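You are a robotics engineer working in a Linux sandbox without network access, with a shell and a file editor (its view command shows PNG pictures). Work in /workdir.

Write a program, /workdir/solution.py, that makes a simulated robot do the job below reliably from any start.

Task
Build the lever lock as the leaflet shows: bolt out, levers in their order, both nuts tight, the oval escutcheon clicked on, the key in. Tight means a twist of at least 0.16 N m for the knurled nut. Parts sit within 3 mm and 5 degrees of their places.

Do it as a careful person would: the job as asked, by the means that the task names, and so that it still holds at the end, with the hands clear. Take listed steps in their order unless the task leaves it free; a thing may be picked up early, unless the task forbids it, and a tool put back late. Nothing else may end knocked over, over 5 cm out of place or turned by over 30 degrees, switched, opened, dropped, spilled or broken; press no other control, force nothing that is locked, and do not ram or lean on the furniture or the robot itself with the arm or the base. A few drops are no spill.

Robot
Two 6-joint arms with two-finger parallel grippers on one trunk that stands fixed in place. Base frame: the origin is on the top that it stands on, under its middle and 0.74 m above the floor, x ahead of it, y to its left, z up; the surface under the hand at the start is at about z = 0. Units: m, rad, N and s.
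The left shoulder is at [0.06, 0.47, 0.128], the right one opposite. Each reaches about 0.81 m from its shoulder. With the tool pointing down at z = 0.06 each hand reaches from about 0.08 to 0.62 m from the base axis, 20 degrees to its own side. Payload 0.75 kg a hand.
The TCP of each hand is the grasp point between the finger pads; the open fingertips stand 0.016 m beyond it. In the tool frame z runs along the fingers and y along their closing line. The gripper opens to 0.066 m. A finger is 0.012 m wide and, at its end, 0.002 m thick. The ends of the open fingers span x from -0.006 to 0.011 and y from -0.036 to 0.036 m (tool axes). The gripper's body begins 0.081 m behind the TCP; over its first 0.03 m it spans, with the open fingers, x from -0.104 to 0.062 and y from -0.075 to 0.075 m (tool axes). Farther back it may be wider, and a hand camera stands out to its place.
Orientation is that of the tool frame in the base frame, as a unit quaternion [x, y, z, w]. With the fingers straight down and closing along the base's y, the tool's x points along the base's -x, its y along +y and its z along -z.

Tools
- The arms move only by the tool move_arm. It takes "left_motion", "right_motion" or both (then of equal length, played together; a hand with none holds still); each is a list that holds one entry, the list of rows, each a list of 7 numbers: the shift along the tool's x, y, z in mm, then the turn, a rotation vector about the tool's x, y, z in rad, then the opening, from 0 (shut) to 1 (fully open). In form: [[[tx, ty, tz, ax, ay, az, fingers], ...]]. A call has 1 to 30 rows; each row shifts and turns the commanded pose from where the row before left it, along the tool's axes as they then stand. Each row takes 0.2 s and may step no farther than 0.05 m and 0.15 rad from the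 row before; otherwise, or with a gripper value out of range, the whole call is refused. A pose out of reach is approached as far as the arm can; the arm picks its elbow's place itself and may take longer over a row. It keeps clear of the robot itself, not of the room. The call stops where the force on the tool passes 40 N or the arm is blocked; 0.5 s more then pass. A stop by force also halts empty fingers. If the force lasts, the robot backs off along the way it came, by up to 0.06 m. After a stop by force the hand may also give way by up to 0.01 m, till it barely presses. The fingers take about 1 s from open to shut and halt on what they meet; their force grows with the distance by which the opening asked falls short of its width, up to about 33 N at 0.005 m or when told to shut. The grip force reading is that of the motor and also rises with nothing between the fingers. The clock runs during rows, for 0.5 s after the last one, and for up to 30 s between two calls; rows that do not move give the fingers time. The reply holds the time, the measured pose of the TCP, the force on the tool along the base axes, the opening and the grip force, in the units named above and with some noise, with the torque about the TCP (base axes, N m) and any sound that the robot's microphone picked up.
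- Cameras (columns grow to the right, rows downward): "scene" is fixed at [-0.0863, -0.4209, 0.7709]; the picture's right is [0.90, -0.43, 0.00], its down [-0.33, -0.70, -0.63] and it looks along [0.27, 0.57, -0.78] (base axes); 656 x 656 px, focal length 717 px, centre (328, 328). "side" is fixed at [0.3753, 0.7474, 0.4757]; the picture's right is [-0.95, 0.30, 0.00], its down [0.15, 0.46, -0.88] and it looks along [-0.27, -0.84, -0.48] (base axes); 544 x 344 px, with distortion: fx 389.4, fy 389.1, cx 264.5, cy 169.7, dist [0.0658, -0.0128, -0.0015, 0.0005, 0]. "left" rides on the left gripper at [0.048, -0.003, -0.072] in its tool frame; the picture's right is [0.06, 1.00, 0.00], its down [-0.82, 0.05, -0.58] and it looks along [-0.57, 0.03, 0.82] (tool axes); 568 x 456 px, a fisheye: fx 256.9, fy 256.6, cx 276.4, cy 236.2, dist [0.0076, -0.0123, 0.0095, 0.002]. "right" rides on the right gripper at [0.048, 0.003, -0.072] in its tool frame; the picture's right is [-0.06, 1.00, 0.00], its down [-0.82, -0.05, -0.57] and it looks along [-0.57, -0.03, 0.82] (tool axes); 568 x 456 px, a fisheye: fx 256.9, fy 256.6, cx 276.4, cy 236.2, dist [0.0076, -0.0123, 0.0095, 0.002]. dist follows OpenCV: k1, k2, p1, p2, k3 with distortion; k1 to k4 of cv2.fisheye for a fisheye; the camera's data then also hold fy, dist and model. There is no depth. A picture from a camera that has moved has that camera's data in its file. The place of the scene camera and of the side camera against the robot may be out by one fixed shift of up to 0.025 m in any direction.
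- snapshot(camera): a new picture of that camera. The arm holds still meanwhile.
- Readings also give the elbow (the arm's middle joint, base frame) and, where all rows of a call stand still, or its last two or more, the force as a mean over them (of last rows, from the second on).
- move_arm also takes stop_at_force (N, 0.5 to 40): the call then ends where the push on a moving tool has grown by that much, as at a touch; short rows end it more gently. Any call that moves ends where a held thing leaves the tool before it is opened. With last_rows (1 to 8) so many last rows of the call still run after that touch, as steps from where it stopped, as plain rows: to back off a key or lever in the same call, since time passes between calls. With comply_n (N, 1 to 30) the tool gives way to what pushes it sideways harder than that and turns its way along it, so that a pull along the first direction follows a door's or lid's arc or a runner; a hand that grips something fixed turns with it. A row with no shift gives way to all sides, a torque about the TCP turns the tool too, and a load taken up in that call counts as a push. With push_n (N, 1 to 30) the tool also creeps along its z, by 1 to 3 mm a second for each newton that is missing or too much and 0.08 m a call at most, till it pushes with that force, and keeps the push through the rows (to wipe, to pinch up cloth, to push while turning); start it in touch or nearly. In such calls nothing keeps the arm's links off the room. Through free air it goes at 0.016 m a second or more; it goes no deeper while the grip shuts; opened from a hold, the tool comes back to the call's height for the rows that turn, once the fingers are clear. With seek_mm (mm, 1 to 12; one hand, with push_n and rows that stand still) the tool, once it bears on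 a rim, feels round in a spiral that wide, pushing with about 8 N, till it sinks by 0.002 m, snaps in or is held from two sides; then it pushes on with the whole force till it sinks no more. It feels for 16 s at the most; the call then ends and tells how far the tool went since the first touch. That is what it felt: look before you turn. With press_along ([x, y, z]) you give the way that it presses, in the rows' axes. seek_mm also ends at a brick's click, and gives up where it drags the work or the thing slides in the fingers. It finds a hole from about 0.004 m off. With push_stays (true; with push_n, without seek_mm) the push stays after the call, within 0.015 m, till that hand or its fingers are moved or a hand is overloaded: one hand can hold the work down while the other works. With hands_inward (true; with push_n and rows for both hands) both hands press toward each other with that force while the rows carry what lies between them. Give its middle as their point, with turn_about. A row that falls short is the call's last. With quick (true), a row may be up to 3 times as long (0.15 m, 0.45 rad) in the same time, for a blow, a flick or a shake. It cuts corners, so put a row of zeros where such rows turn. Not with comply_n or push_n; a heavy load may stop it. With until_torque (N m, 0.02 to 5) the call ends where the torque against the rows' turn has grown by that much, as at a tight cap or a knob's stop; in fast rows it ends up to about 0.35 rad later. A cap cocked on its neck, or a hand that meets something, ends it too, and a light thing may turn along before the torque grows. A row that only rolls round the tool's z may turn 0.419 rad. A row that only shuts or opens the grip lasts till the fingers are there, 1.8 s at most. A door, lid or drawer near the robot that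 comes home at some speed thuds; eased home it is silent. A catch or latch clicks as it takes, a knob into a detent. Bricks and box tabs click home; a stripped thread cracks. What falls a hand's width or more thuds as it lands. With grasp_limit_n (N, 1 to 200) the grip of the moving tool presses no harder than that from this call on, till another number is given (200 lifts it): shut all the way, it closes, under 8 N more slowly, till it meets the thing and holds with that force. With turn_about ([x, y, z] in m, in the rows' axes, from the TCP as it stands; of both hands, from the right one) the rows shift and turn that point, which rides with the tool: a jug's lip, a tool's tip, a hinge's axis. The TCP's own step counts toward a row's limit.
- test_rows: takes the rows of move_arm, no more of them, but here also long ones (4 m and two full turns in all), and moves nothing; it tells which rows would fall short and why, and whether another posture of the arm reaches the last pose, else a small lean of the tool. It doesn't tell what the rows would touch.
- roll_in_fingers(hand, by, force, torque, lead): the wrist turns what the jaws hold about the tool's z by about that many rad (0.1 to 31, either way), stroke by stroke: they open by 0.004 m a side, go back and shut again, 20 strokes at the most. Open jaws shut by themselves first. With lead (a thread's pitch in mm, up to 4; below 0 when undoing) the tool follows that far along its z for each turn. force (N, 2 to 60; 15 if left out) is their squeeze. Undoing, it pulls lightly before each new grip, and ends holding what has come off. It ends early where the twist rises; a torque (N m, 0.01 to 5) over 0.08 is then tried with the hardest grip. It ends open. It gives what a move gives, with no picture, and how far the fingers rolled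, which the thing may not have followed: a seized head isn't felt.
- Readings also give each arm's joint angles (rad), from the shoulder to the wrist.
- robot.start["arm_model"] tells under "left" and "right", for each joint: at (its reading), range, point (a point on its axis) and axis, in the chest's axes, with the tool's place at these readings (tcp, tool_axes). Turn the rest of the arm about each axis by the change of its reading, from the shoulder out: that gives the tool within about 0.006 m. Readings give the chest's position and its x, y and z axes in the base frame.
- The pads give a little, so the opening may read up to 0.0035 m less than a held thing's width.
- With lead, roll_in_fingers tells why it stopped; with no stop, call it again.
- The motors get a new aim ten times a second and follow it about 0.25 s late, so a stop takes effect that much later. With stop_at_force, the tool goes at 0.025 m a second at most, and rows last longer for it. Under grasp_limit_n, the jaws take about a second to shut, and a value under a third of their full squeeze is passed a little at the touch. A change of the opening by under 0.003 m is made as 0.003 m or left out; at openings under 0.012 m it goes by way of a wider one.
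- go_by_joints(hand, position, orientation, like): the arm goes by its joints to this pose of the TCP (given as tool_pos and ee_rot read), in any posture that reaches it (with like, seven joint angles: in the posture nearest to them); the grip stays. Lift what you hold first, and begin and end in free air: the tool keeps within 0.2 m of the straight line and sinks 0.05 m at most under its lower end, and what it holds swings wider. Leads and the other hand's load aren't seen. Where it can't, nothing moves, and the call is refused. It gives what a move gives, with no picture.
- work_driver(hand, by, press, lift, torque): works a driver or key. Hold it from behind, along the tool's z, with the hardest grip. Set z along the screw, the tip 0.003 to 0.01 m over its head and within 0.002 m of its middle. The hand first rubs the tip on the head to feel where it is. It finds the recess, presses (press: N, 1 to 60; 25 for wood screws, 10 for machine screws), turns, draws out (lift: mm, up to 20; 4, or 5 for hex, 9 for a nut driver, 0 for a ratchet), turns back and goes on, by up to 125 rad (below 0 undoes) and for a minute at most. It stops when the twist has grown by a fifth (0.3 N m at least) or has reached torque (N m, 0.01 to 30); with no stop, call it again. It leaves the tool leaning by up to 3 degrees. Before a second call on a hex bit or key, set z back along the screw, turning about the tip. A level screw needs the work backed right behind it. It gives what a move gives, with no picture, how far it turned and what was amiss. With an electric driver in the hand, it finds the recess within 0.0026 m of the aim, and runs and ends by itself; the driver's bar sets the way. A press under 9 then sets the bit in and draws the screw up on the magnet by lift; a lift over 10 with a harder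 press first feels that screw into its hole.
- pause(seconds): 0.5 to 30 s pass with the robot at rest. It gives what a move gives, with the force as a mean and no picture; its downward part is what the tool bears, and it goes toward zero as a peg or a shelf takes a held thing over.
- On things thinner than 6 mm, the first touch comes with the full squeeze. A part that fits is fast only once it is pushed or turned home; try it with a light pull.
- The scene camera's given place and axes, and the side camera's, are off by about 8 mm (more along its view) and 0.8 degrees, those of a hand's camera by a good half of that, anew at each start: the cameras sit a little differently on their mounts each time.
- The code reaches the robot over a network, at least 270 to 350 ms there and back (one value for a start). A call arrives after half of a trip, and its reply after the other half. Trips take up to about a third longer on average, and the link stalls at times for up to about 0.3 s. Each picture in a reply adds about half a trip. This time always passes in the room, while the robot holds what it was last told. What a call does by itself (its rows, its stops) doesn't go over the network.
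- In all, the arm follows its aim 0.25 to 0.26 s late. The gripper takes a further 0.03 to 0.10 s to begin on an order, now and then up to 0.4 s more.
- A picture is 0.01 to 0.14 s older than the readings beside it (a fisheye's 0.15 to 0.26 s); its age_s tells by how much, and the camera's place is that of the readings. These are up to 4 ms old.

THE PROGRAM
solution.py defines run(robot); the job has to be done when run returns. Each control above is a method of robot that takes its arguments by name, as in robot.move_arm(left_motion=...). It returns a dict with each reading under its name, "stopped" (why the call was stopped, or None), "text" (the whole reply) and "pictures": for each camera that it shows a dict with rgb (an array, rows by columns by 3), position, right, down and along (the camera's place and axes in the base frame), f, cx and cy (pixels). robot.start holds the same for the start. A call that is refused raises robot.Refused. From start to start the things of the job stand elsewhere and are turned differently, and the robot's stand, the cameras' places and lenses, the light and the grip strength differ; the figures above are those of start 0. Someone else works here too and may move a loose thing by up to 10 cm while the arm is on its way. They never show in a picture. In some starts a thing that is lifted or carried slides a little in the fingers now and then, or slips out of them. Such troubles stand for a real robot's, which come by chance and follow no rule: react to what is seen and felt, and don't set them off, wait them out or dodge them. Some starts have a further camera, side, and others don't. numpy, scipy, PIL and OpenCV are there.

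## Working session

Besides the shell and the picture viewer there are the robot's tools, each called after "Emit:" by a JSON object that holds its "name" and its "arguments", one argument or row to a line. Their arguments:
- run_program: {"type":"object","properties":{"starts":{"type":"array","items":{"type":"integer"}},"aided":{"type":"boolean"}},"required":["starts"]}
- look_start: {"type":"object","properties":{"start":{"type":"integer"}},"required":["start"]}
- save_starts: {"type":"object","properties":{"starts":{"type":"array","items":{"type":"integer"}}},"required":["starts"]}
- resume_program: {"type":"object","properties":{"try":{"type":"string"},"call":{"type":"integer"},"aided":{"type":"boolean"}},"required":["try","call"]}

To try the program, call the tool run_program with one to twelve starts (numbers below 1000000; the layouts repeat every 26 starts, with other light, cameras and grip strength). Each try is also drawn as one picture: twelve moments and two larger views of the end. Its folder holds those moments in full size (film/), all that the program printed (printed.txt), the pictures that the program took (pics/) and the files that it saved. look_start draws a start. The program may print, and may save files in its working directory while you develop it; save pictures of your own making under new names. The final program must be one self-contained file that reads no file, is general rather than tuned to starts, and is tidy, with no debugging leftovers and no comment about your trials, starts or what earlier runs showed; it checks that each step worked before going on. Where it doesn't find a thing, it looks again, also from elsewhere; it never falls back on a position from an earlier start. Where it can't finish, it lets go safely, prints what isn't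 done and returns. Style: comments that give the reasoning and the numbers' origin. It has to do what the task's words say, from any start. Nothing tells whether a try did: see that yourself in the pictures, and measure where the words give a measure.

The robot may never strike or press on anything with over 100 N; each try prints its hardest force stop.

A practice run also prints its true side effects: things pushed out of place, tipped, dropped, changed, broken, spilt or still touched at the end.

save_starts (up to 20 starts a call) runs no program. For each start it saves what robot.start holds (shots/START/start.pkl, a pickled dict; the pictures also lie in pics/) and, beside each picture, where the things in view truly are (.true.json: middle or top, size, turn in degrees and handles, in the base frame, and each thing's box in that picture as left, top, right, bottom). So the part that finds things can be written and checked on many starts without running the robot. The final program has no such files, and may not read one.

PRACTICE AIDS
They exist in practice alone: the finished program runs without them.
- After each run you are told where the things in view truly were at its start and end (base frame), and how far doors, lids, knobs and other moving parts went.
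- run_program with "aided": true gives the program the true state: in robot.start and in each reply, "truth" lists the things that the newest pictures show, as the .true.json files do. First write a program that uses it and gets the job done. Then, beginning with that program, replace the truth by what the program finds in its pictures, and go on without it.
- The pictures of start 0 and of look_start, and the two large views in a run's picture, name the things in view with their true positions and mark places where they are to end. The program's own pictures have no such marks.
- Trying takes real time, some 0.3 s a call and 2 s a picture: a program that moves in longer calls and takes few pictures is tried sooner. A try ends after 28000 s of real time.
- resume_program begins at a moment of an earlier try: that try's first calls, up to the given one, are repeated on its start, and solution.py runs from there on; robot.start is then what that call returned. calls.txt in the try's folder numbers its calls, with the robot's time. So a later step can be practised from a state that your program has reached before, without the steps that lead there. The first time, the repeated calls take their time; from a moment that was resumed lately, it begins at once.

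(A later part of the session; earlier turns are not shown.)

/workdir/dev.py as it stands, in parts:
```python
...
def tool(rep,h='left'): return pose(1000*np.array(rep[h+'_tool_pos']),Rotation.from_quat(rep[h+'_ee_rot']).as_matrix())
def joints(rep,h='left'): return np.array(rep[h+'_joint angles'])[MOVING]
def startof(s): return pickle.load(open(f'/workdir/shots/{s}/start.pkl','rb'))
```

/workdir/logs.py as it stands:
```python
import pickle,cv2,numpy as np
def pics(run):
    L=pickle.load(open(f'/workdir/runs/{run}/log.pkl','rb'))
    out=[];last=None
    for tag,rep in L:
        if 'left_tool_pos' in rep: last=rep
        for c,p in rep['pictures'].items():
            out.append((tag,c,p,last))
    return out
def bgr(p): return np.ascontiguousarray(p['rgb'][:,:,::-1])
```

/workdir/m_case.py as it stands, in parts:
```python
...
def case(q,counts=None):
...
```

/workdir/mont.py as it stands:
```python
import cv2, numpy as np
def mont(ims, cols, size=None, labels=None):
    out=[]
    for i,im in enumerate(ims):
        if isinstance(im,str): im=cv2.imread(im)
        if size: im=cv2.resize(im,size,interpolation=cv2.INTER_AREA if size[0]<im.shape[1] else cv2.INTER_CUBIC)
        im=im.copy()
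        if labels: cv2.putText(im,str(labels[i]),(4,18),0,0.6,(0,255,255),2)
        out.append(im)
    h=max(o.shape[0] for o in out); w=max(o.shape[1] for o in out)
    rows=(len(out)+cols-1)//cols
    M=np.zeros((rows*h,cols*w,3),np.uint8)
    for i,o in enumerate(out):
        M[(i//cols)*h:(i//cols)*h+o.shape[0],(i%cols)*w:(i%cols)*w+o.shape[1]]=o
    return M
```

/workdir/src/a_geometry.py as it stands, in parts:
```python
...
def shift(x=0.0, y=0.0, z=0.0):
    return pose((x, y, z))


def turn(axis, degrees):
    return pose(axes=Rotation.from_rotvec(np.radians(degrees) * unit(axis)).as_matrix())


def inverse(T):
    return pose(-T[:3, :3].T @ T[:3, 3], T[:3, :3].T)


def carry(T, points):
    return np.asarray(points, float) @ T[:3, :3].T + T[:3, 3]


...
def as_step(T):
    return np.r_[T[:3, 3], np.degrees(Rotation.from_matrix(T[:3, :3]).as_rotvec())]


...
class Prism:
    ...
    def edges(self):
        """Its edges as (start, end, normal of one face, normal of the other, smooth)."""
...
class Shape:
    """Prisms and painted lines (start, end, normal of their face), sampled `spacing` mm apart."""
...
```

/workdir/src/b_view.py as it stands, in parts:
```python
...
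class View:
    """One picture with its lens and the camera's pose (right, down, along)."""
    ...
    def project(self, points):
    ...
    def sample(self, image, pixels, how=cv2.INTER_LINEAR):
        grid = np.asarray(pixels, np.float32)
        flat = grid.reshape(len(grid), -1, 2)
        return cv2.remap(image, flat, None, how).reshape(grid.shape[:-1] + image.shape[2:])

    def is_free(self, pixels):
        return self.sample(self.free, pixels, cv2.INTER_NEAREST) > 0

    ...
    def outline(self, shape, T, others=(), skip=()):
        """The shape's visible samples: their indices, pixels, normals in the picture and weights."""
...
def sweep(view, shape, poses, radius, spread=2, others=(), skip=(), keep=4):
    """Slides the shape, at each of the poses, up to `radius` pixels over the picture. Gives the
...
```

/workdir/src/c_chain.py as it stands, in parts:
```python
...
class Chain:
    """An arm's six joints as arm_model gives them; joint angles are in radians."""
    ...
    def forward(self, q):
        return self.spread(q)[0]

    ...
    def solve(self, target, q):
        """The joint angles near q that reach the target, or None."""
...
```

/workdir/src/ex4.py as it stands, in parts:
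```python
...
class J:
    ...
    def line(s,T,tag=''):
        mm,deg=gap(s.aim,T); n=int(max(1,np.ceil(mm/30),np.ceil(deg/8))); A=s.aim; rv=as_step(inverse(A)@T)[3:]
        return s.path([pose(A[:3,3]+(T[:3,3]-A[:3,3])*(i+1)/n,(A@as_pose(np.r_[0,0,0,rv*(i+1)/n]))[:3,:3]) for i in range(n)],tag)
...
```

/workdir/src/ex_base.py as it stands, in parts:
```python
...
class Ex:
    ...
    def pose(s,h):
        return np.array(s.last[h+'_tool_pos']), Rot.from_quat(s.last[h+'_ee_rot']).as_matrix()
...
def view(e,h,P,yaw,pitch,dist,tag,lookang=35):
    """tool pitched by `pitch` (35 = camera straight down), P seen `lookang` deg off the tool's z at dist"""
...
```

Emit:
{"name": "run_program", "arguments": {
  "starts": [0],
  "aided": true
}}

```text
start 0: the program crashed; ended at 106 s after 116 calls; force stops 0; side effects: none; picture: runs/008_start0/film.png
truly, at the start (base frame, m): lock bolt middle [0.361, -0.003, 0.019], turned 99.0 degrees; red-tipped lever middle [0.278, 0.226, 0.023], turned -90.0 degrees; white-tipped lever middle [0.131, 0.226, 0.023], turned -90.0 degrees; blue-tipped lever middle [0.204, 0.331, 0.023], turned -90.0 degrees; black-tipped lever middle [0.277, 0.331, 0.023], turned -90.0 degrees; green-tipped lever middle [0.13, 0.331, 0.023], turned -90.0 degrees; purple-tipped lever middle [0.203, 0.226, 0.023], turned -90.0 degrees; spring comb middle [0.333, 0.146, 0.022], turned -177.0 degrees; ward block middle [0.086, 0.117, 0.02], turned -167.0 degrees; lock cap middle [0.206, -0.07, 0.019], turned -90.0 degrees; six-lever key middle [0.133, -0.17, 0.054], turned -90.0 degrees; knurled nut middle [0.237, -0.252, 0.007], turned 69.0 degrees; knurled nut middle [0.21, -0.272, 0.007], turned 146.0 degrees; oval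 escutcheon middle [0.105, -0.055, 0.024], turned 0.0 degrees; lock leaflet middle [0.508, 0.077, 0.133], turned -87.0 degrees; lever lock case middle [0.211, 0.08, 0.03], turned -90.0 degrees
truly, at the end (base frame, m): lock bolt middle [0.361, -0.003, 0.019], turned 99.0 degrees; red-tipped lever middle [0.278, 0.226, 0.023], turned -90.0 degrees; white-tipped lever middle [0.131, 0.226, 0.023], turned -90.0 degrees; blue-tipped lever middle [0.204, 0.331, 0.023], turned -90.0 degrees; black-tipped lever middle [0.277, 0.331, 0.023], turned -90.0 degrees; green-tipped lever middle [0.13, 0.331, 0.023], turned -90.0 degrees; purple-tipped lever middle [0.203, 0.226, 0.023], turned -90.0 degrees; spring comb middle [0.333, 0.146, 0.022], turned -177.0 degrees; ward block middle [0.086, 0.117, 0.02], turned -167.0 degrees; lock cap middle [0.206, -0.07, 0.019], turned -90.0 degrees; six-lever key middle [0.133, -0.17, 0.054], turned -90.0 degrees; knurled nut middle [0.237, -0.252, 0.007], turned 69.0 degrees; knurled nut middle [0.21, -0.272, 0.007], turned 146.0 degrees; oval escutcheon middle [0.105, -0.055, 0.024], turned 0.0 degrees; lever lock case middle [0.211, 0.08, 0.03], turned -90.0 degrees; lock kit board middle [0.205, 0.08, 0.019], turned -90.0 degrees
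Traceback (most recent call last):
  File "solution.py", line 274, in run
    try: work(robot,a,b)
         ~~~~^^^^^^^^^^^
  File "solution.py", line 292, in work
    a.joints([q0+amp*(1-j/12)*(-1)**j*sg for j in range(13)] if k<2 else [q0+amp*(1-j//2/12)*(-1)**(j//2) for j in range(25)],'dither'); a.snap('dither')
    ~~~~~~~~^^^^^^^^^^^^^^^^^^^^^^^^^^^^^^^^^^^^^^^^^^^^^^^^^^^^^^^^^^^^^^^^^^^^^^^^^^^^^^^^^^^^^^^^^^^^^^^^^^^^^^^^^^^^^^^^^^^^^^^^^^^
  File "solution.py", line 267, in joints
    def joints(s,qs,tag=''): return s.path([s.c.forward(q) for q in qs],tag)
                                    ~~~~~~^^^^^^^^^^^^^^^^^^^^^^^^^^^^^^^^^^
  File "solution.py", line 262, in path
    for i in range(0,len(rows),30): rep=s.rec(s.r.move_arm(**{s.h+'_motion':[rows[i:i+30]]},**k),tag)
                                              ~~~~~~~~~~~~^^^^^^^^^^^^^^^^^^^^^^^^^^^^^^^^^^^^^^
Refused: row 2 steps farther than a row can; nothing moved
```

```bash
cd /workdir; cat > t.py <<'E'
from dev import *
import matplotlib; matplotlib.use('Agg')
E
python3 t.py 2>&1 | tail -1
cat >> dev.py <<'E'
def plot(series,size=(560,380),title=''):
    """series: list of (x,y) arrays"""
    im=np.full((size[1],size[0],3),255,np.uint8); xs=np.concatenate([s[0] for s in series]); ys=np.concatenate([s[1] for s in series])
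    x0,x1,y0,y1=xs.min(),xs.max(),np.nanmin(ys),np.nanmax(ys); x1+=1e-9; y1+=1e-9
    f=lambda x,y:(int(45+(x-x0)/(x1-x0)*(size[0]-55)),int(size[1]-25-(y-y0)/(y1-y0)*(size[1]-50)))
    def ticks(a,b):
        st=10**np.floor(np.log10((b-a)/4)); st*=[m for m in (1,2,5,10) if (b-a)/st/m<9][0]; return np.arange(np.ceil(a/st)*st,b,st)
    for t in ticks(x0,x1): cv2.line(im,f(t,y0),f(t,y1),(220,220,220)); cv2.putText(im,'%g'%round(t,6),(f(t,y0)[0]-10,size[1]-8),0,.4,(0,0,0))
    for t in ticks(y0,y1): cv2.line(im,f(x0,t),f(x1,t),(220,220,220)); cv2.putText(im,'%g'%round(t,6),(2,f(x0,t)[1]+4),0,.4,(0,0,0))
    for k,(x,y) in enumerate(series):
        c=[(200,0,0),(0,0,220),(0,150,0),(180,0,180),(0,150,200),(0,0,0)][k%6]
        for i in range(len(x)):
            cv2.circle(im,f(x[i],y[i]),2,c,-1)
            if i: cv2.line(im,f(x[i-1],y[i-1]),f(x[i],y[i]),c,1,cv2.LINE_AA)
    cv2.putText(im,title,(50,15),0,.5,(0,0,0)); return im
E
cat > t.py <<'E'
from dev import *
L=pickle.load(open('runs/008_start0/log.pkl','rb')); ch=Chain(startof(0),'left')
R=[r for t,r in L if t=='tri' and 'left_tool_pos' in r]
c=np.array([r['cmd'] for r in R]); q=np.array([joints(r) for r in R]); q2=np.array([ch.solve(tool(r),joints(r)) for r in R])
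ims=[plot([(1000*(c[:,i]-c[:,i].mean()),1000*(c[:,i]-q[:,i])),(1000*(c[:,i]-c[:,i].mean()),1000*(c[:,i]-q2[:,i]))],title=f'j{i} cmd-q vs cmd') for i in range(6)]
cv2.imwrite('v/a.png',mont(ims,3))
for t,r in L:
    if t in('abs','first','away','back') and 'left_tool_pos' in r: print(t,1000*(r['cmd']-joints(r)))
E
python3 t.py
```

```text
ModuleNotFoundError: No module named 'matplotlib'
first [ 1.96  7.52 -3.21  5.77  5.67  1.05]
first [-0.01  4.15 -5.7   5.34  4.44  5.97]
abs [-0.01 -6.25 -0.2   2.35 -3.66  0.93]
away [  5.99  -1.25 -15.2    2.35  -5.66   4.93]
back [ -3.01 -23.25   1.8   -1.65  -5.66  -4.07]
```

View /workdir/v/a.png

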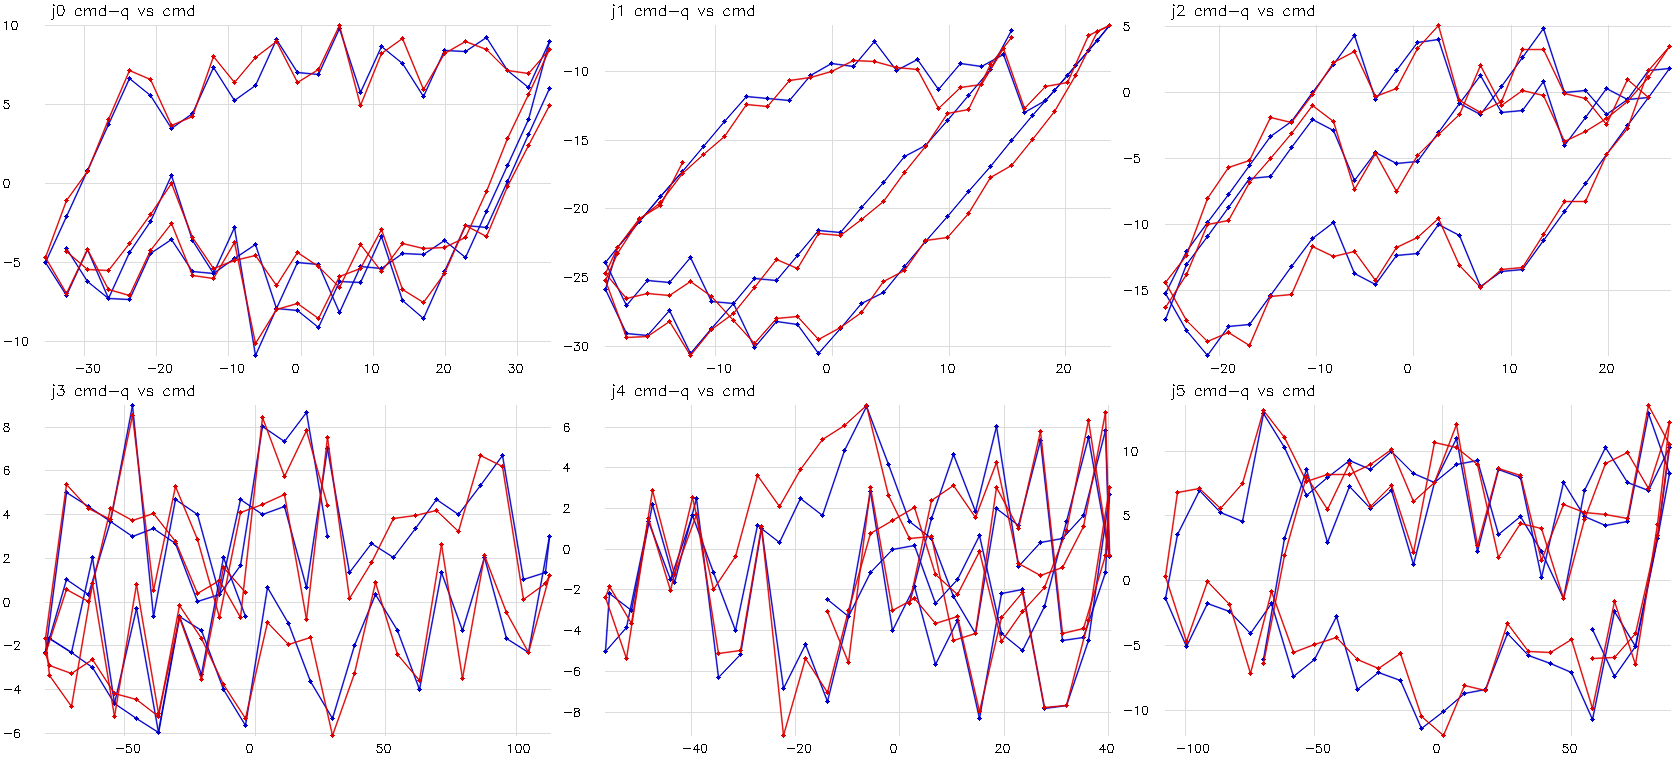

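```bash
cd /workdir; cat > t.py <<'E'
from dev import *
L=pickle.load(open('runs/008_start0/log.pkl','rb')); ch=Chain(startof(0),'left')
R=[r for t,r in L if t=='tri' and 'left_tool_pos' in r]
c=np.array([r['cmd'] for r in R]); q=np.array([joints(r) for r in R]); q2=np.array([ch.solve(tool(r),joints(r)) for r in R])
n=np.arange(len(R))
ims=[plot([(n,1000*(c[:,i]-c[:,i].mean())),(n,1000*(q2[:,i]-c[:,i].mean()))],title=f'j{i}',size=(600,450)) for i in range(6)]
cv2.imwrite('v/a.png',mont(ims,3))
for r in R[:24]: print(r['time_s'],as_step(inverse(ch.forward(r['cmd']))@tool(r)),r['left_wrist_force'],r['left_torque'])
print(R[3]['text'])
E
python3 t.py
```

```text
10.5 [-5.92  1.03  7.69 -0.71 -1.35 -0.62] [-0.9, 3.1, -1.3] [-0.03, 0.0, 0.06]
12.0 [-3.95  0.93  7.78 -0.5  -1.09  0.04] [-0.1, 0.4, -1.0] [0.03, 0.01, -0.02]
13.1 [-1.85  2.16  8.02 -0.7  -0.9   0.45] [0.5, 0.2, -0.4] [-0.02, 0.01, -0.06]
14.6 [-1.62  2.95  8.   -0.6  -1.05  0.55] [-0.1, -0.9, 0.3] [-0.03, 0.02, -0.03]
15.7 [-0.15  2.86  8.18 -0.73 -0.78  0.64] [-0.1, -2.5, 0.4] [-0.05, 0.02, -0.04]
17.2 [-0.44  3.18  8.31 -0.55 -1.18  0.74] [0.2, -0.9, 0.5] [-0.08, 0.0, -0.06]
18.3 [ 0.83  4.73  8.51 -0.85 -1.07  0.84] [0.8, -0.9, -0.1] [-0.01, 0.0, 0.0]
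19.8 [ 0.84  3.12  8.45 -0.51 -1.16  0.62] [1.6, -1.9, 0.3] [-0.05, 0.0, 0.02]
20.9 [ 0.69  2.87  9.35 -0.81 -1.06  0.8 ] [0.7, -2.9, -1.1] [-0.05, 0.01, -0.07]
22.4 [ 0.81  3.83 10.57 -0.71 -1.05  0.99] [1.4, -3.5, 0.5] [0.0, 0.03, -0.02]
23.5 [ 0.17  3.98 10.78 -0.78 -1.45  0.97] [1.1, -3.6, 0.2] [0.06, 0.02, -0.01]
25.0 [ 0.49  3.5  11.27 -0.3  -1.37  0.84] [0.3, -3.4, -0.4] [0.02, 0.0, -0.06]
26.1 [-0.03  3.4  11.4  -0.45 -1.61  0.9 ] [1.1, -1.8, -0.8] [0.0, -0.03, -0.05]
27.6 [-0.15  3.61 11.7  -0.53 -1.77  0.87] [0.7, -1.9, -1.6] [-0.01, -0.03, -0.06]
28.7 [-0.08  3.42 11.73 -0.28 -1.92  0.76] [0.3, -3.1, -1.4] [0.03, 0.01, -0.04]
30.2 [ 0.03  2.14 11.61 -0.68 -1.76  0.58] [1.8, -3.6, -0.2] [0.09, 0.02, -0.03]
31.3 [-0.    2.06 11.47 -0.34 -1.65  1.03] [2.0, -2.6, -0.5] [0.07, -0.03, -0.04]
32.8 [-0.07  2.4  11.62 -0.5  -1.72  1.02] [2.0, -2.7, -1.1] [0.03, 0.0, -0.05]
33.9 [-0.36  1.72 11.82 -0.65 -1.64  0.59] [1.7, -3.2, -0.4] [0.05, 0.01, -0.05]
35.4 [-0.8   1.51 11.12 -0.32 -1.51  1.05] [1.9, -3.9, 0.3] [0.03, 0.01, -0.07]
36.5 [-0.36  2.38 10.13 -0.25 -1.41  0.76] [1.4, -3.2, 0.4] [0.02, 0.01, -0.04]
38.0 [-0.25  2.02  8.89 -0.18 -1.27  0.12] [1.3, -3.3, 0.0] [0.05, -0.01, 0.03]
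39.1 [-0.59  2.14  8.05 -0.5  -1.23  0.13] [0.3, -1.7, 0.2] [0.03, -0.02, 0.06]
40.6 [-0.97  1.78  6.72 -0.09 -1.4  -0.02] [0.3, -1.2, 0.9] [0.01, -0.02, 0.03]
time_s: 14.6
left_tool_pos: [0.229, 0.0999, 0.0995]
left_ee_rot: [-0.676, 0.736, 0.008, 0.025]
left_wrist_force: [-0.1, -0.9, 0.3]
left_torque: [-0.03, 0.02, -0.03]
left_opening: 0.066
left_finger_force: 0.1
left_joint angles: [1.162, 0.251, 0.0, 1.677, -0.044, 1.244, 2.665]
left_elbow: [0.112, 0.349, 0.404]
right_tool_pos: [0.2206, -0.2789, 0.1984]
right_ee_rot: [0.0, 1.0, 0.003, 0.0]
right_wrist_force: [0.5, 1.5, 0.6]
right_torque: [-0.04, 0.01, -0.05]
right_opening: 0.066
right_finger_force: 0.0
right_joint angles: [0.869, -0.358, 0.0, 2.035, 0.003, 1.463, 0.867]
right_elbow: [0.028, -0.5082, 0.4298]
left joints allow a turn about the tool's z of: [5.585, -0.349]
chest position: [-0.0001, 0.0, 0.1281]
chest axes: [[1.0, 0.0, 0.0], [0.0, 1.0, 0.0], [0.0, 0.0, 1.0]]
```

View /workdir/v/a.png

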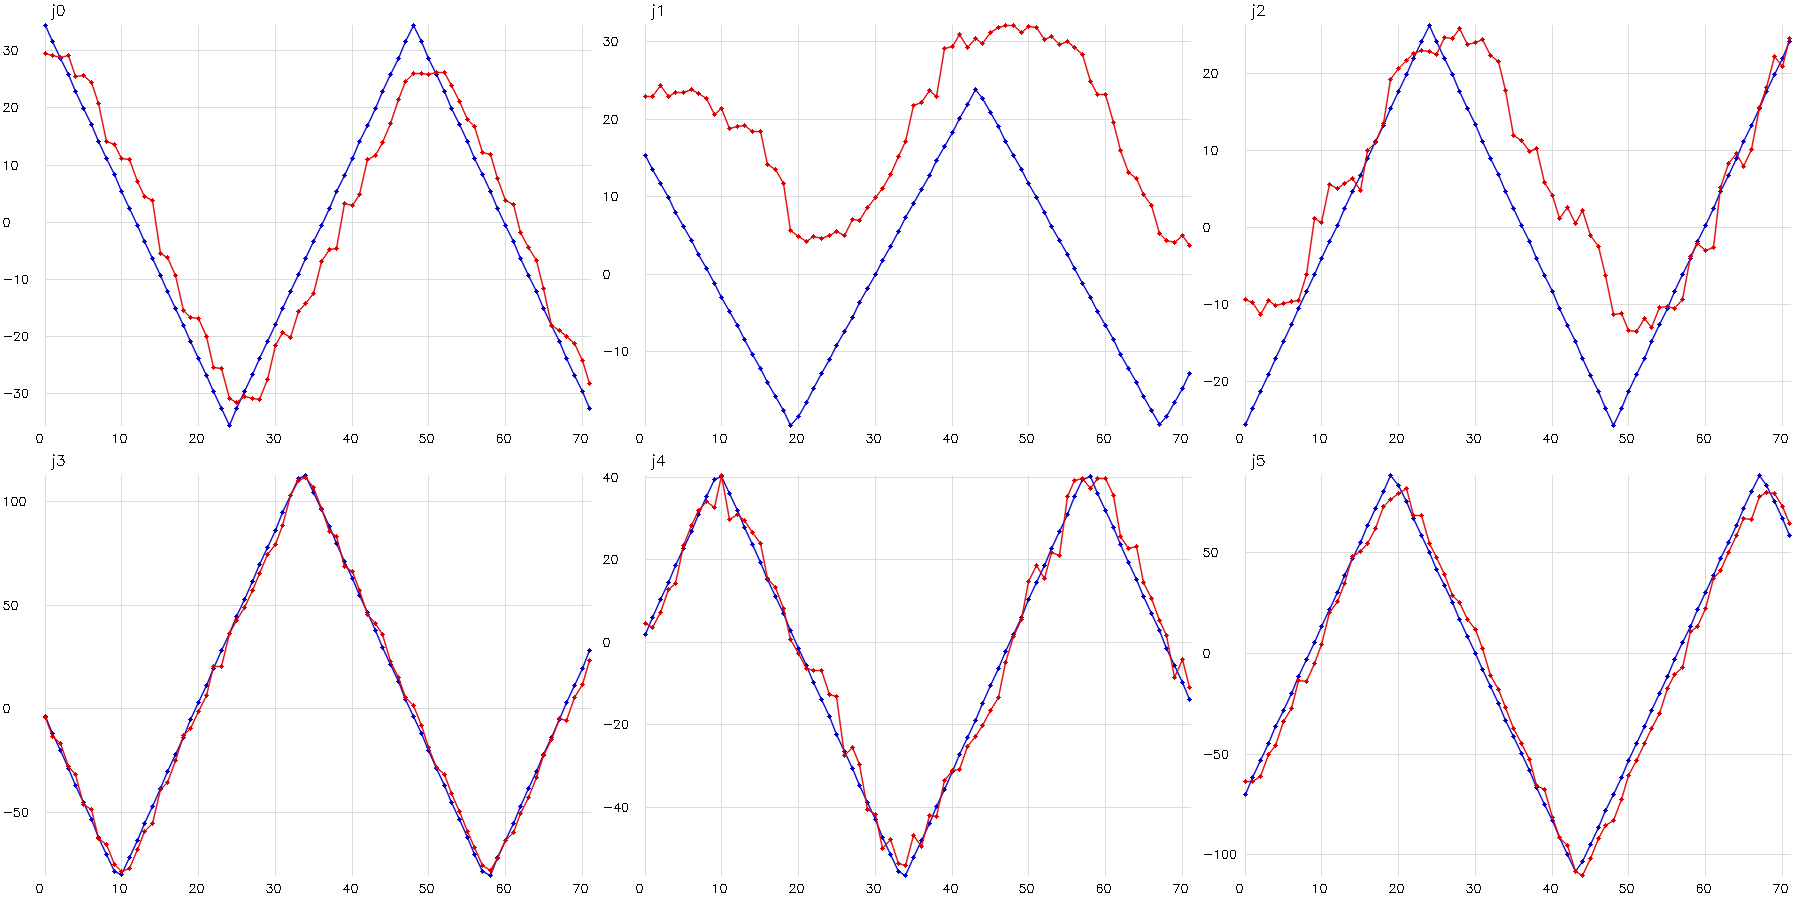

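```bash
cd /workdir; cat > src/d_fingers.py <<'E'

# --------------------------------------------------------------------------------------
# The fingers, in the tool frame. Measured in hand pictures taken at several openings: each is
# a triangular frame whose inner face leans in by 1 in 10, so that the tips meet first.
# --------------------------------------------------------------------------------------

TIP = 16.0                          # the tips stand this far beyond the TCP
PAD = 3.15                          # x of the middle of the 10 mm wide tips
WIDEST = 66.0


def on_finger(x, z, thickness=0.0):
    return (x, 0.1 * (TIP - z) + thickness, z)


def bulge(angles, thickness):
    return [on_finger(16.3 + 11.2 * np.cos(a), -49.7 + 11.2 * np.sin(a), thickness) for a in np.radians(angles)]


# The edges of a finger that its own camera sees against the background.
FINGER_EDGES = [[on_finger(-1.8, TIP), on_finger(8.1, TIP)],
                [on_finger(-1.8, TIP), on_finger(-25.1, -50)],
                [on_finger(8.1, TIP, 1.55), on_finger(17.84, -32, 18.46)],
                bulge(range(-20, 51, 10), 18.85),
                [on_finger(-15, -55.5), on_finger(16, -55.5)]]
# Convex pieces that make up a finger: the tip, the middle and the root.
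FINGER_PIECES = [[on_finger(x, z, t) for z, xs, thick in sections for x in xs for t in (0, thick)] for sections in (
    [(TIP, (-1.8, 8.1), 1.6), (-36, (-20.2, 18.7), 19)],
    [(-36, (-20.2, 18.7), 19), (-42, (-22.3, 24.7), 19), (-47, (-24, 27.4), 19), (-54, (-26, 27.4), 19),
     (-60, (-24, 21), 19)],
    [(-60, (-19, 19), 19), (-78, (-19, 19), 19)])]


def both_fingers(points, opening):
    return [np.asarray(points) * (1, side, 1) + (0, side * opening / 2, 0) for side in (1, -1)]


def along_all_edges(corners, steps=5):
    """Points on all lines between the corners: a fisheye bends a convex body's edges."""
    corners = np.asarray(corners, float)
    parts = np.linspace(0, 1, steps + 1)[:, None, None, None]
    return (corners * parts + corners[:, None] * (1 - parts)).reshape(-1, 3)


def blank_fingers(view, tool, opening, margin=2):
    """Marks what the fingers cover in a hand picture as not to be seen."""
    covered = np.zeros_like(view.free)
    for piece in FINGER_PIECES:
        for points in both_fingers(along_all_edges(piece), opening):
            pixels = view.project(carry(tool, points)).astype(np.float32)
            cv2.fillConvexPoly(covered, np.round(16 * cv2.convexHull(pixels)).astype(np.int32), 1, shift=4)
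    view.free[cv2.dilate(covered, cv2.getStructuringElement(cv2.MORPH_ELLIPSE, (2 * margin + 1,) * 2)) > 0] = 0


def find_fingers(view, tool, opening):
    """Where the tool truly is for this camera, from the outline of its dark, open fingers."""
    lines = [(a, b, -side * Y) for edge in FINGER_EDGES
             for side, points in zip((1, -1), both_fingers(edge, opening)) for a, b in zip(points, points[1:])]
    shape = Shape([], lines, spacing=1.5)
    index, pixels, normals, _ = view.outline(shape, tool)
    # Of many shifts, take the one where it is darkest just inside the outline and lightest outside.
    cores = both_fingers(on_finger(0, -25, 6), opening)
    inward = view.project(carry(tool, np.where(shape.points[index, 1:2] > 0, *cores))) - pixels
    normals *= np.sign((normals * inward).sum(1))[:, None]
    light = np.log(cv2.GaussianBlur(view.rgb.max(2), (0, 0), 2) + 10)
    steps = np.arange(-12, 12.1, 1.5)
    shifts = np.stack(np.meshgrid(steps, steps, steps), -1).reshape(-1, 3)
    at = view.project(carry(tool, shape.points[index[::2]] + shifts[:, None]))
    contrast = view.sample(light, at - 4 * normals[::2]) - view.sample(light, at + 4 * normals[::2])
    best = shifts[(np.clip(contrast, -0.7, 0.7) * view.is_free(at)).mean(1).argmax()]
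    return fit(shape, tool @ pose(best), [view], (6, 4, 3, 2, 1.5), slack=(5, 5, 5, 0.7, 0.7, 0.7))
E
cat > t.py <<'E'
from dev import *
import time
ims=[]
for run,idx in (('008_start0',(0,5,10,20)),('006_start13',(0,5,13,14,19,20)),('005_start2',(0,5,10,15,22,25,30))):
    P=pics(run)
    for i in idx:
        tag,c,p,last=P[i]; v=View(p); T=tool(last,c); o=last[c+'_opening']*1000
        t=time.time(); f=find_fingers(v,T,o); M=inverse(f.pose)@v.pose
        print(run,i,c,o,round(f.support,2),as_step(M),f.sigma,round(time.time()-t,2))
        if i in (5,20,25):
            t=time.time(); blank_fingers(v,f.pose,o); print(time.time()-t)
            im=(255*(bgr(p)/255)**.6).astype(np.uint8); im[v.free==0,2]+=50; ims.append(im)
print(p['position'],p['right'])
cv2.imwrite('v/a.png',mont(ims,3))
E
python3 t.py
```

```text
008_start0 0 left 66.0 0.92 [ 48.78  -3.32 -72.3  -28.77 -27.14  83.14] [0.06 0.07 0.06 0.15 0.13 0.13] 0.25
008_start0 5 left 66.0 0.87 [ 48.74  -3.4  -72.32 -28.78 -27.08  83.14] [0.06 0.07 0.07 0.16 0.14 0.13] 0.19
0.005748748779296875
008_start0 10 left 66.0 0.89 [ 48.74  -3.37 -72.34 -28.76 -27.09  83.15] [0.06 0.07 0.07 0.15 0.13 0.12] 0.15
008_start0 20 left 66.0 0.93 [ 48.77  -3.3  -72.32 -28.73 -27.15  83.14] [0.06 0.06 0.06 0.14 0.13 0.12] 0.15
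0.0022656917572021484
006_start13 0 left 66.0 0.88 [ 54.9   -0.87 -73.35 -28.6  -26.2   83.75] [0.07 0.08 0.07 0.17 0.14 0.16] 0.2
006_start13 5 left 66.0 0.88 [ 54.92  -0.85 -73.33 -28.61 -26.22  83.75] [0.07 0.08 0.07 0.17 0.14 0.16] 0.14
0.0028209686279296875
006_start13 13 left 66.0 0.93 [ 54.85  -1.03 -73.37 -28.62 -26.11  83.71] [0.07 0.07 0.07 0.15 0.13 0.15] 0.15
006_start13 14 left 50.0 0.94 [ 54.81  -1.04 -73.4  -28.61 -26.07  83.71] [0.07 0.06 0.06 0.16 0.13 0.17] 0.16
006_start13 19 right 66.0 0.81 [ 47.4   -0.18 -69.97 -27.25 -28.71  90.07] [0.08 0.07 0.29 0.15 0.14 0.12] 0.13
006_start13 20 right 50.0 0.94 [ 47.21  -0.09 -69.1  -27.18 -28.75  90.1 ] [0.06 0.05 0.06 0.13 0.12 0.14] 0.13
0.0016894340515136719
005_start2 0 left 66.10000000000001 0.94 [ 49.13  -5.41 -76.05 -28.59 -26.82  83.64] [0.06 0.06 0.08 0.15 0.13 0.12] 0.2
005_start2 5 left 66.10000000000001 0.81 [ 49.02  -5.35 -75.96 -28.49 -26.78  83.65] [0.08 0.07 0.22 0.16 0.14 0.12] 0.15
0.002858400344848633
005_start2 10 left 66.10000000000001 0.93 [ 49.12  -5.44 -76.04 -28.61 -26.79  83.65] [0.06 0.06 0.08 0.15 0.13 0.12] 0.15
005_start2 15 left 66.10000000000001 0.94 [ 49.12  -5.41 -76.02 -28.59 -26.81  83.65] [0.06 0.06 0.08 0.14 0.13 0.12] 0.13
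005_start2 22 right 66.10000000000001 0.94 [ 46.6   10.75 -71.95 -27.01 -29.01  90.08] [0.06 0.06 0.06 0.13 0.12 0.11] 0.12
005_start2 25 right 66.10000000000001 0.91 [ 46.63  10.65 -71.97 -27.08 -28.98  90.07] [0.07 0.06 0.07 0.14 0.12 0.11] 0.14
0.002880573272705078
005_start2 30 right 66.10000000000001 0.89 [ 46.6   10.73 -71.96 -27.02 -29.    90.09] [0.06 0.07 0.06 0.14 0.12 0.12] 0.14
[ 0.36 -0.24  0.1 ] [-1.    0.05  0.03]
```

View /workdir/v/a.png

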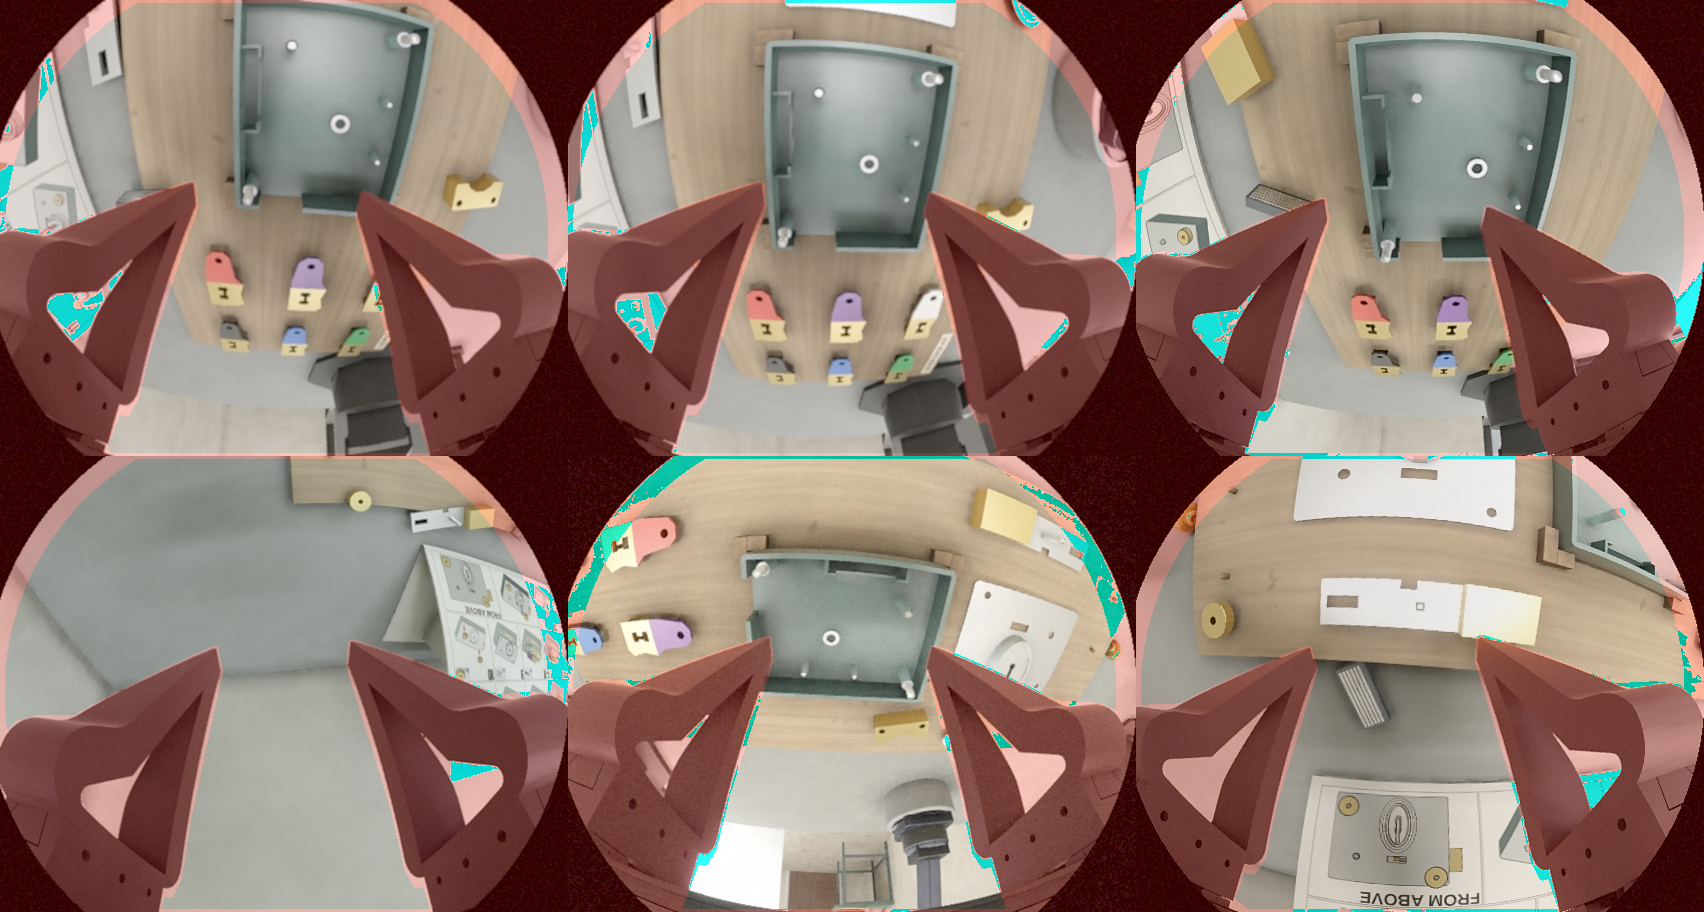

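```bash
cd /workdir; cat >> dev.py <<'E'
def handviews(run,hand=None,pick=None):
    """calibrated views: returns list of (tag,hand,view,last,mount); view.pose = read tool @ true mount"""
    P=pics(run); M={}; out=[]
    for c in ('left','right'):
        Q=[p for p in P if p[1]==c and p[3][c+'_opening']>0.045]
        fs=[]
        for tag,_,p,last in Q[::max(1,len(Q)//4)]:
            v=View(p); f=find_fingers(v,tool(last,c),last[c+'_opening']*1000); fs.append((f.support,inverse(f.pose)@v.pose))
        if fs: M[c]=max(fs,key=lambda x:x[0])[1]
    for i,(tag,c,p,last) in enumerate(P):
        if c not in M or (hand and c!=hand) or (pick is not None and i not in pick): continue
        v=View(p); v.given=v.pose; T=tool(last,c); v.pose=T@M[c]; blank_fingers(v,T,last[c+'_opening']*1000)
        out.append((tag,c,v,last,M[c]))
    return out
E
cat > t.py <<'E'
from dev import *
from m_case import case
Q,_=pickle.load(open('case_fit3.pkl','rb')); S=case(Q)
H=handviews('008_start0'); ch=Chain(startof(0),'left'); C=shift(211,80,12)
E=np.eye(4); out=[]
for tag,c,v,last,M in H:
    cs=sweep(v,S,[E@C@shift(z=dz)@turn(Z,a) for a in (-3,0,3) for dz in ((-8,0,8) if not out else (0,))],36 if not out else 9,3)
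    fs=[fit(S,T,[v],(6,4,3,2,1.5)) for s,T in cs[:2]]+[fit(S,E@C,[v],(6,4,3,2,1.5))]
    f=max(fs,key=lambda f:f.support)
    if not out or f.support<.75: f=max([f]+[fit(S,f.pose@shift(*d),[v],(4,3,2,1.5)) for d in ((3,0),(-3,0),(0,3),(0,-3))],key=lambda f:f.support)
    E=f.pose@inverse(C); T=inverse(E)@tool(last); qt=ch.solve(T,joints(last))
    out.append((last['cmd'],joints(last),qt,T,tool(last),v.given)); print(round(f.support,2),1000*(qt-joints(last)),as_step(inverse(tool(last))@v.given))
pickle.dump(out,open('t8.pkl','wb'))
c,q,qt=[np.array([o[k] for o in out[1:]]) for k in range(3)]; n=np.arange(len(c))
ims=[plot([(n,1000*(c[:,i]-q[:,i]-(c[:,i]-q[:,i]).mean())),(n,1000*(qt[:,i]-q[:,i]-(qt[:,i]-q[:,i]).mean())),(n,100*(q[:,i]-q[:,i].mean()))],title=f'j{i} blue cmd-q, red true-q',size=(600,450)) for i in range(6)]
cv2.imwrite('v/a.png',mont(ims,3))
E
time python3 t.py
```

```text
0.81 [  0.21 -15.64  15.36  27.51 -29.48  22.52] [ 48.    -3.37 -70.62 -27.96 -26.5   83.66]
0.8 [  1.25 -13.62  12.81  27.58 -25.73  21.3 ] [ 47.89  -3.74 -71.15 -28.07 -26.53  83.73]
0.8 [  1.96 -14.98  14.71  26.89 -26.06  23.76] [ 47.96  -3.43 -71.3  -27.94 -26.57  83.72]
0.8 [  1.3  -15.24  15.21  25.13 -25.78  22.58] [ 47.85  -4.04 -71.13 -27.93 -26.66  83.61]
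0.8 [  0.72 -14.9   14.4   27.5  -26.41  24.4 ] [ 47.98  -3.89 -71.76 -27.95 -26.44  83.65]
0.8 [  2.27 -16.2   16.28  27.29 -26.99  23.68] [ 47.8   -3.52 -71.1  -28.04 -26.59  83.58]
0.77 [  1.33 -16.23  16.94  25.83 -29.44  26.23] [ 47.93  -3.96 -71.42 -27.94 -26.45  83.59]
0.78 [  1.05 -15.32  15.33  26.8  -28.02  25.42] [ 48.12  -3.63 -71.4  -27.98 -26.45  83.62]
0.78 [  1.13 -16.78  16.42  27.2  -28.95  24.98] [ 48.17  -3.75 -71.61 -28.07 -26.46  83.65]
0.78 [  2.31 -17.25  17.69  25.47 -29.76  26.75] [ 47.95  -3.56 -71.34 -27.99 -26.41  83.64]
0.77 [  0.4  -17.02  17.96  26.35 -30.98  24.27] [ 48.12  -3.85 -71.36 -28.02 -26.48  83.62]
0.77 [  2.14 -16.64  17.18  24.13 -29.08  24.75] [ 48.08  -3.55 -71.17 -28.11 -26.54  83.61]
0.77 [  1.99 -17.44  18.03  27.3  -30.92  24.2 ] [ 48.17  -3.3  -71.19 -28.03 -26.44  83.64]
0.76 [  0.63 -15.84  14.87  27.19 -28.66  21.26] [ 48.13  -3.78 -71.13 -28.   -26.49  83.57]
0.77 [  0.99 -16.76  16.96  26.61 -27.63  19.85] [ 47.79  -3.19 -71.23 -28.19 -26.44  83.84]
0.8 [  1.51 -17.55  17.2   26.38 -31.39  23.2 ] [ 48.58  -3.28 -71.07 -27.95 -26.51  83.75]
0.8 [  0.31 -15.57  15.18  25.97 -28.38  23.16] [ 47.8   -3.64 -71.32 -28.06 -26.49  83.75]
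0.8 [  0.66 -14.63  14.85  28.15 -27.21  20.74] [ 48.22  -3.32 -71.47 -27.98 -26.49  83.69]
0.8 [  0.41 -13.92  15.61  28.2  -28.87  21.51] [ 48.4   -3.37 -71.33 -28.08 -26.58  83.7 ]
0.79 [  0.78 -13.97  13.79  27.45 -28.56  21.35] [ 48.07  -3.64 -71.39 -27.97 -26.39  83.65]
0.8 [  0.96 -14.64  13.13  28.01 -27.05  22.21] [ 48.    -3.81 -71.11 -28.   -26.61  83.68]
0.8 [  0.69 -13.97  13.5   28.19 -26.01  21.42] [ 48.28  -3.96 -71.51 -28.17 -26.55  83.69]
0.81 [  0.28 -13.74  13.6   27.33 -26.78  22.22] [ 48.46  -3.78 -71.11 -28.06 -26.54  83.67]
0.81 [  0.91 -13.31  12.43  28.3  -26.57  20.96] [ 48.51  -3.54 -71.39 -28.12 -26.62  83.63]
0.8 [  1.34 -13.2   12.77  28.14 -26.31  22.54] [ 47.76  -3.48 -71.37 -27.97 -26.56  83.69]
0.79 [  0.82 -12.66  12.21  27.74 -24.16  22.91] [ 47.95  -3.95 -71.53 -28.02 -26.5   83.63]
0.81 [ -0.36 -14.07  13.65  27.62 -26.39  22.61] [ 47.94  -3.53 -71.45 -27.93 -26.49  83.67]
0.81 [ -0.08 -14.59  13.23  27.12 -26.64  24.14] [ 47.97  -3.67 -71.24 -28.08 -26.48  83.69]
0.8 [  1.14 -16.2   15.42  25.71 -27.08  24.31] [ 47.84  -3.55 -71.09 -28.09 -26.53  83.67]
0.79 [  1.92 -16.75  17.17  26.72 -29.41  24.77] [ 47.93  -3.73 -70.98 -28.01 -26.54  83.66]
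0.78 [  0.14 -16.66  15.73  26.92 -27.48  24.92] [ 48.04  -3.57 -71.31 -28.03 -26.47  83.61]
0.77 [  1.57 -17.2   17.53  26.63 -28.8   25.96] [ 48.35  -3.26 -71.29 -28.02 -26.47  83.61]
0.78 [  2.61 -20.86  19.62  24.96 -32.8   27.15] [ 47.75  -3.78 -71.68 -27.82 -26.37  83.67]
0.79 [  1.61 -16.08  16.85  25.69 -27.82  24.19] [ 48.11  -3.76 -71.37 -28.07 -26.45  83.65]
0.76 [  2.48 -18.26  18.93  26.13 -30.53  24.04] [ 48.14  -3.36 -71.21 -28.15 -26.45  83.66]
0.76 [  0.99 -17.74  18.    25.5  -30.91  24.52] [ 48.32  -3.78 -71.3  -28.04 -26.45  83.63]
0.76 [  0.65 -17.92  17.3   26.35 -29.49  23.12] [ 48.09  -3.8  -71.36 -27.93 -26.46  83.63]
real	0m13.702s
user	0m12.955s
sys	0m0.813s
```

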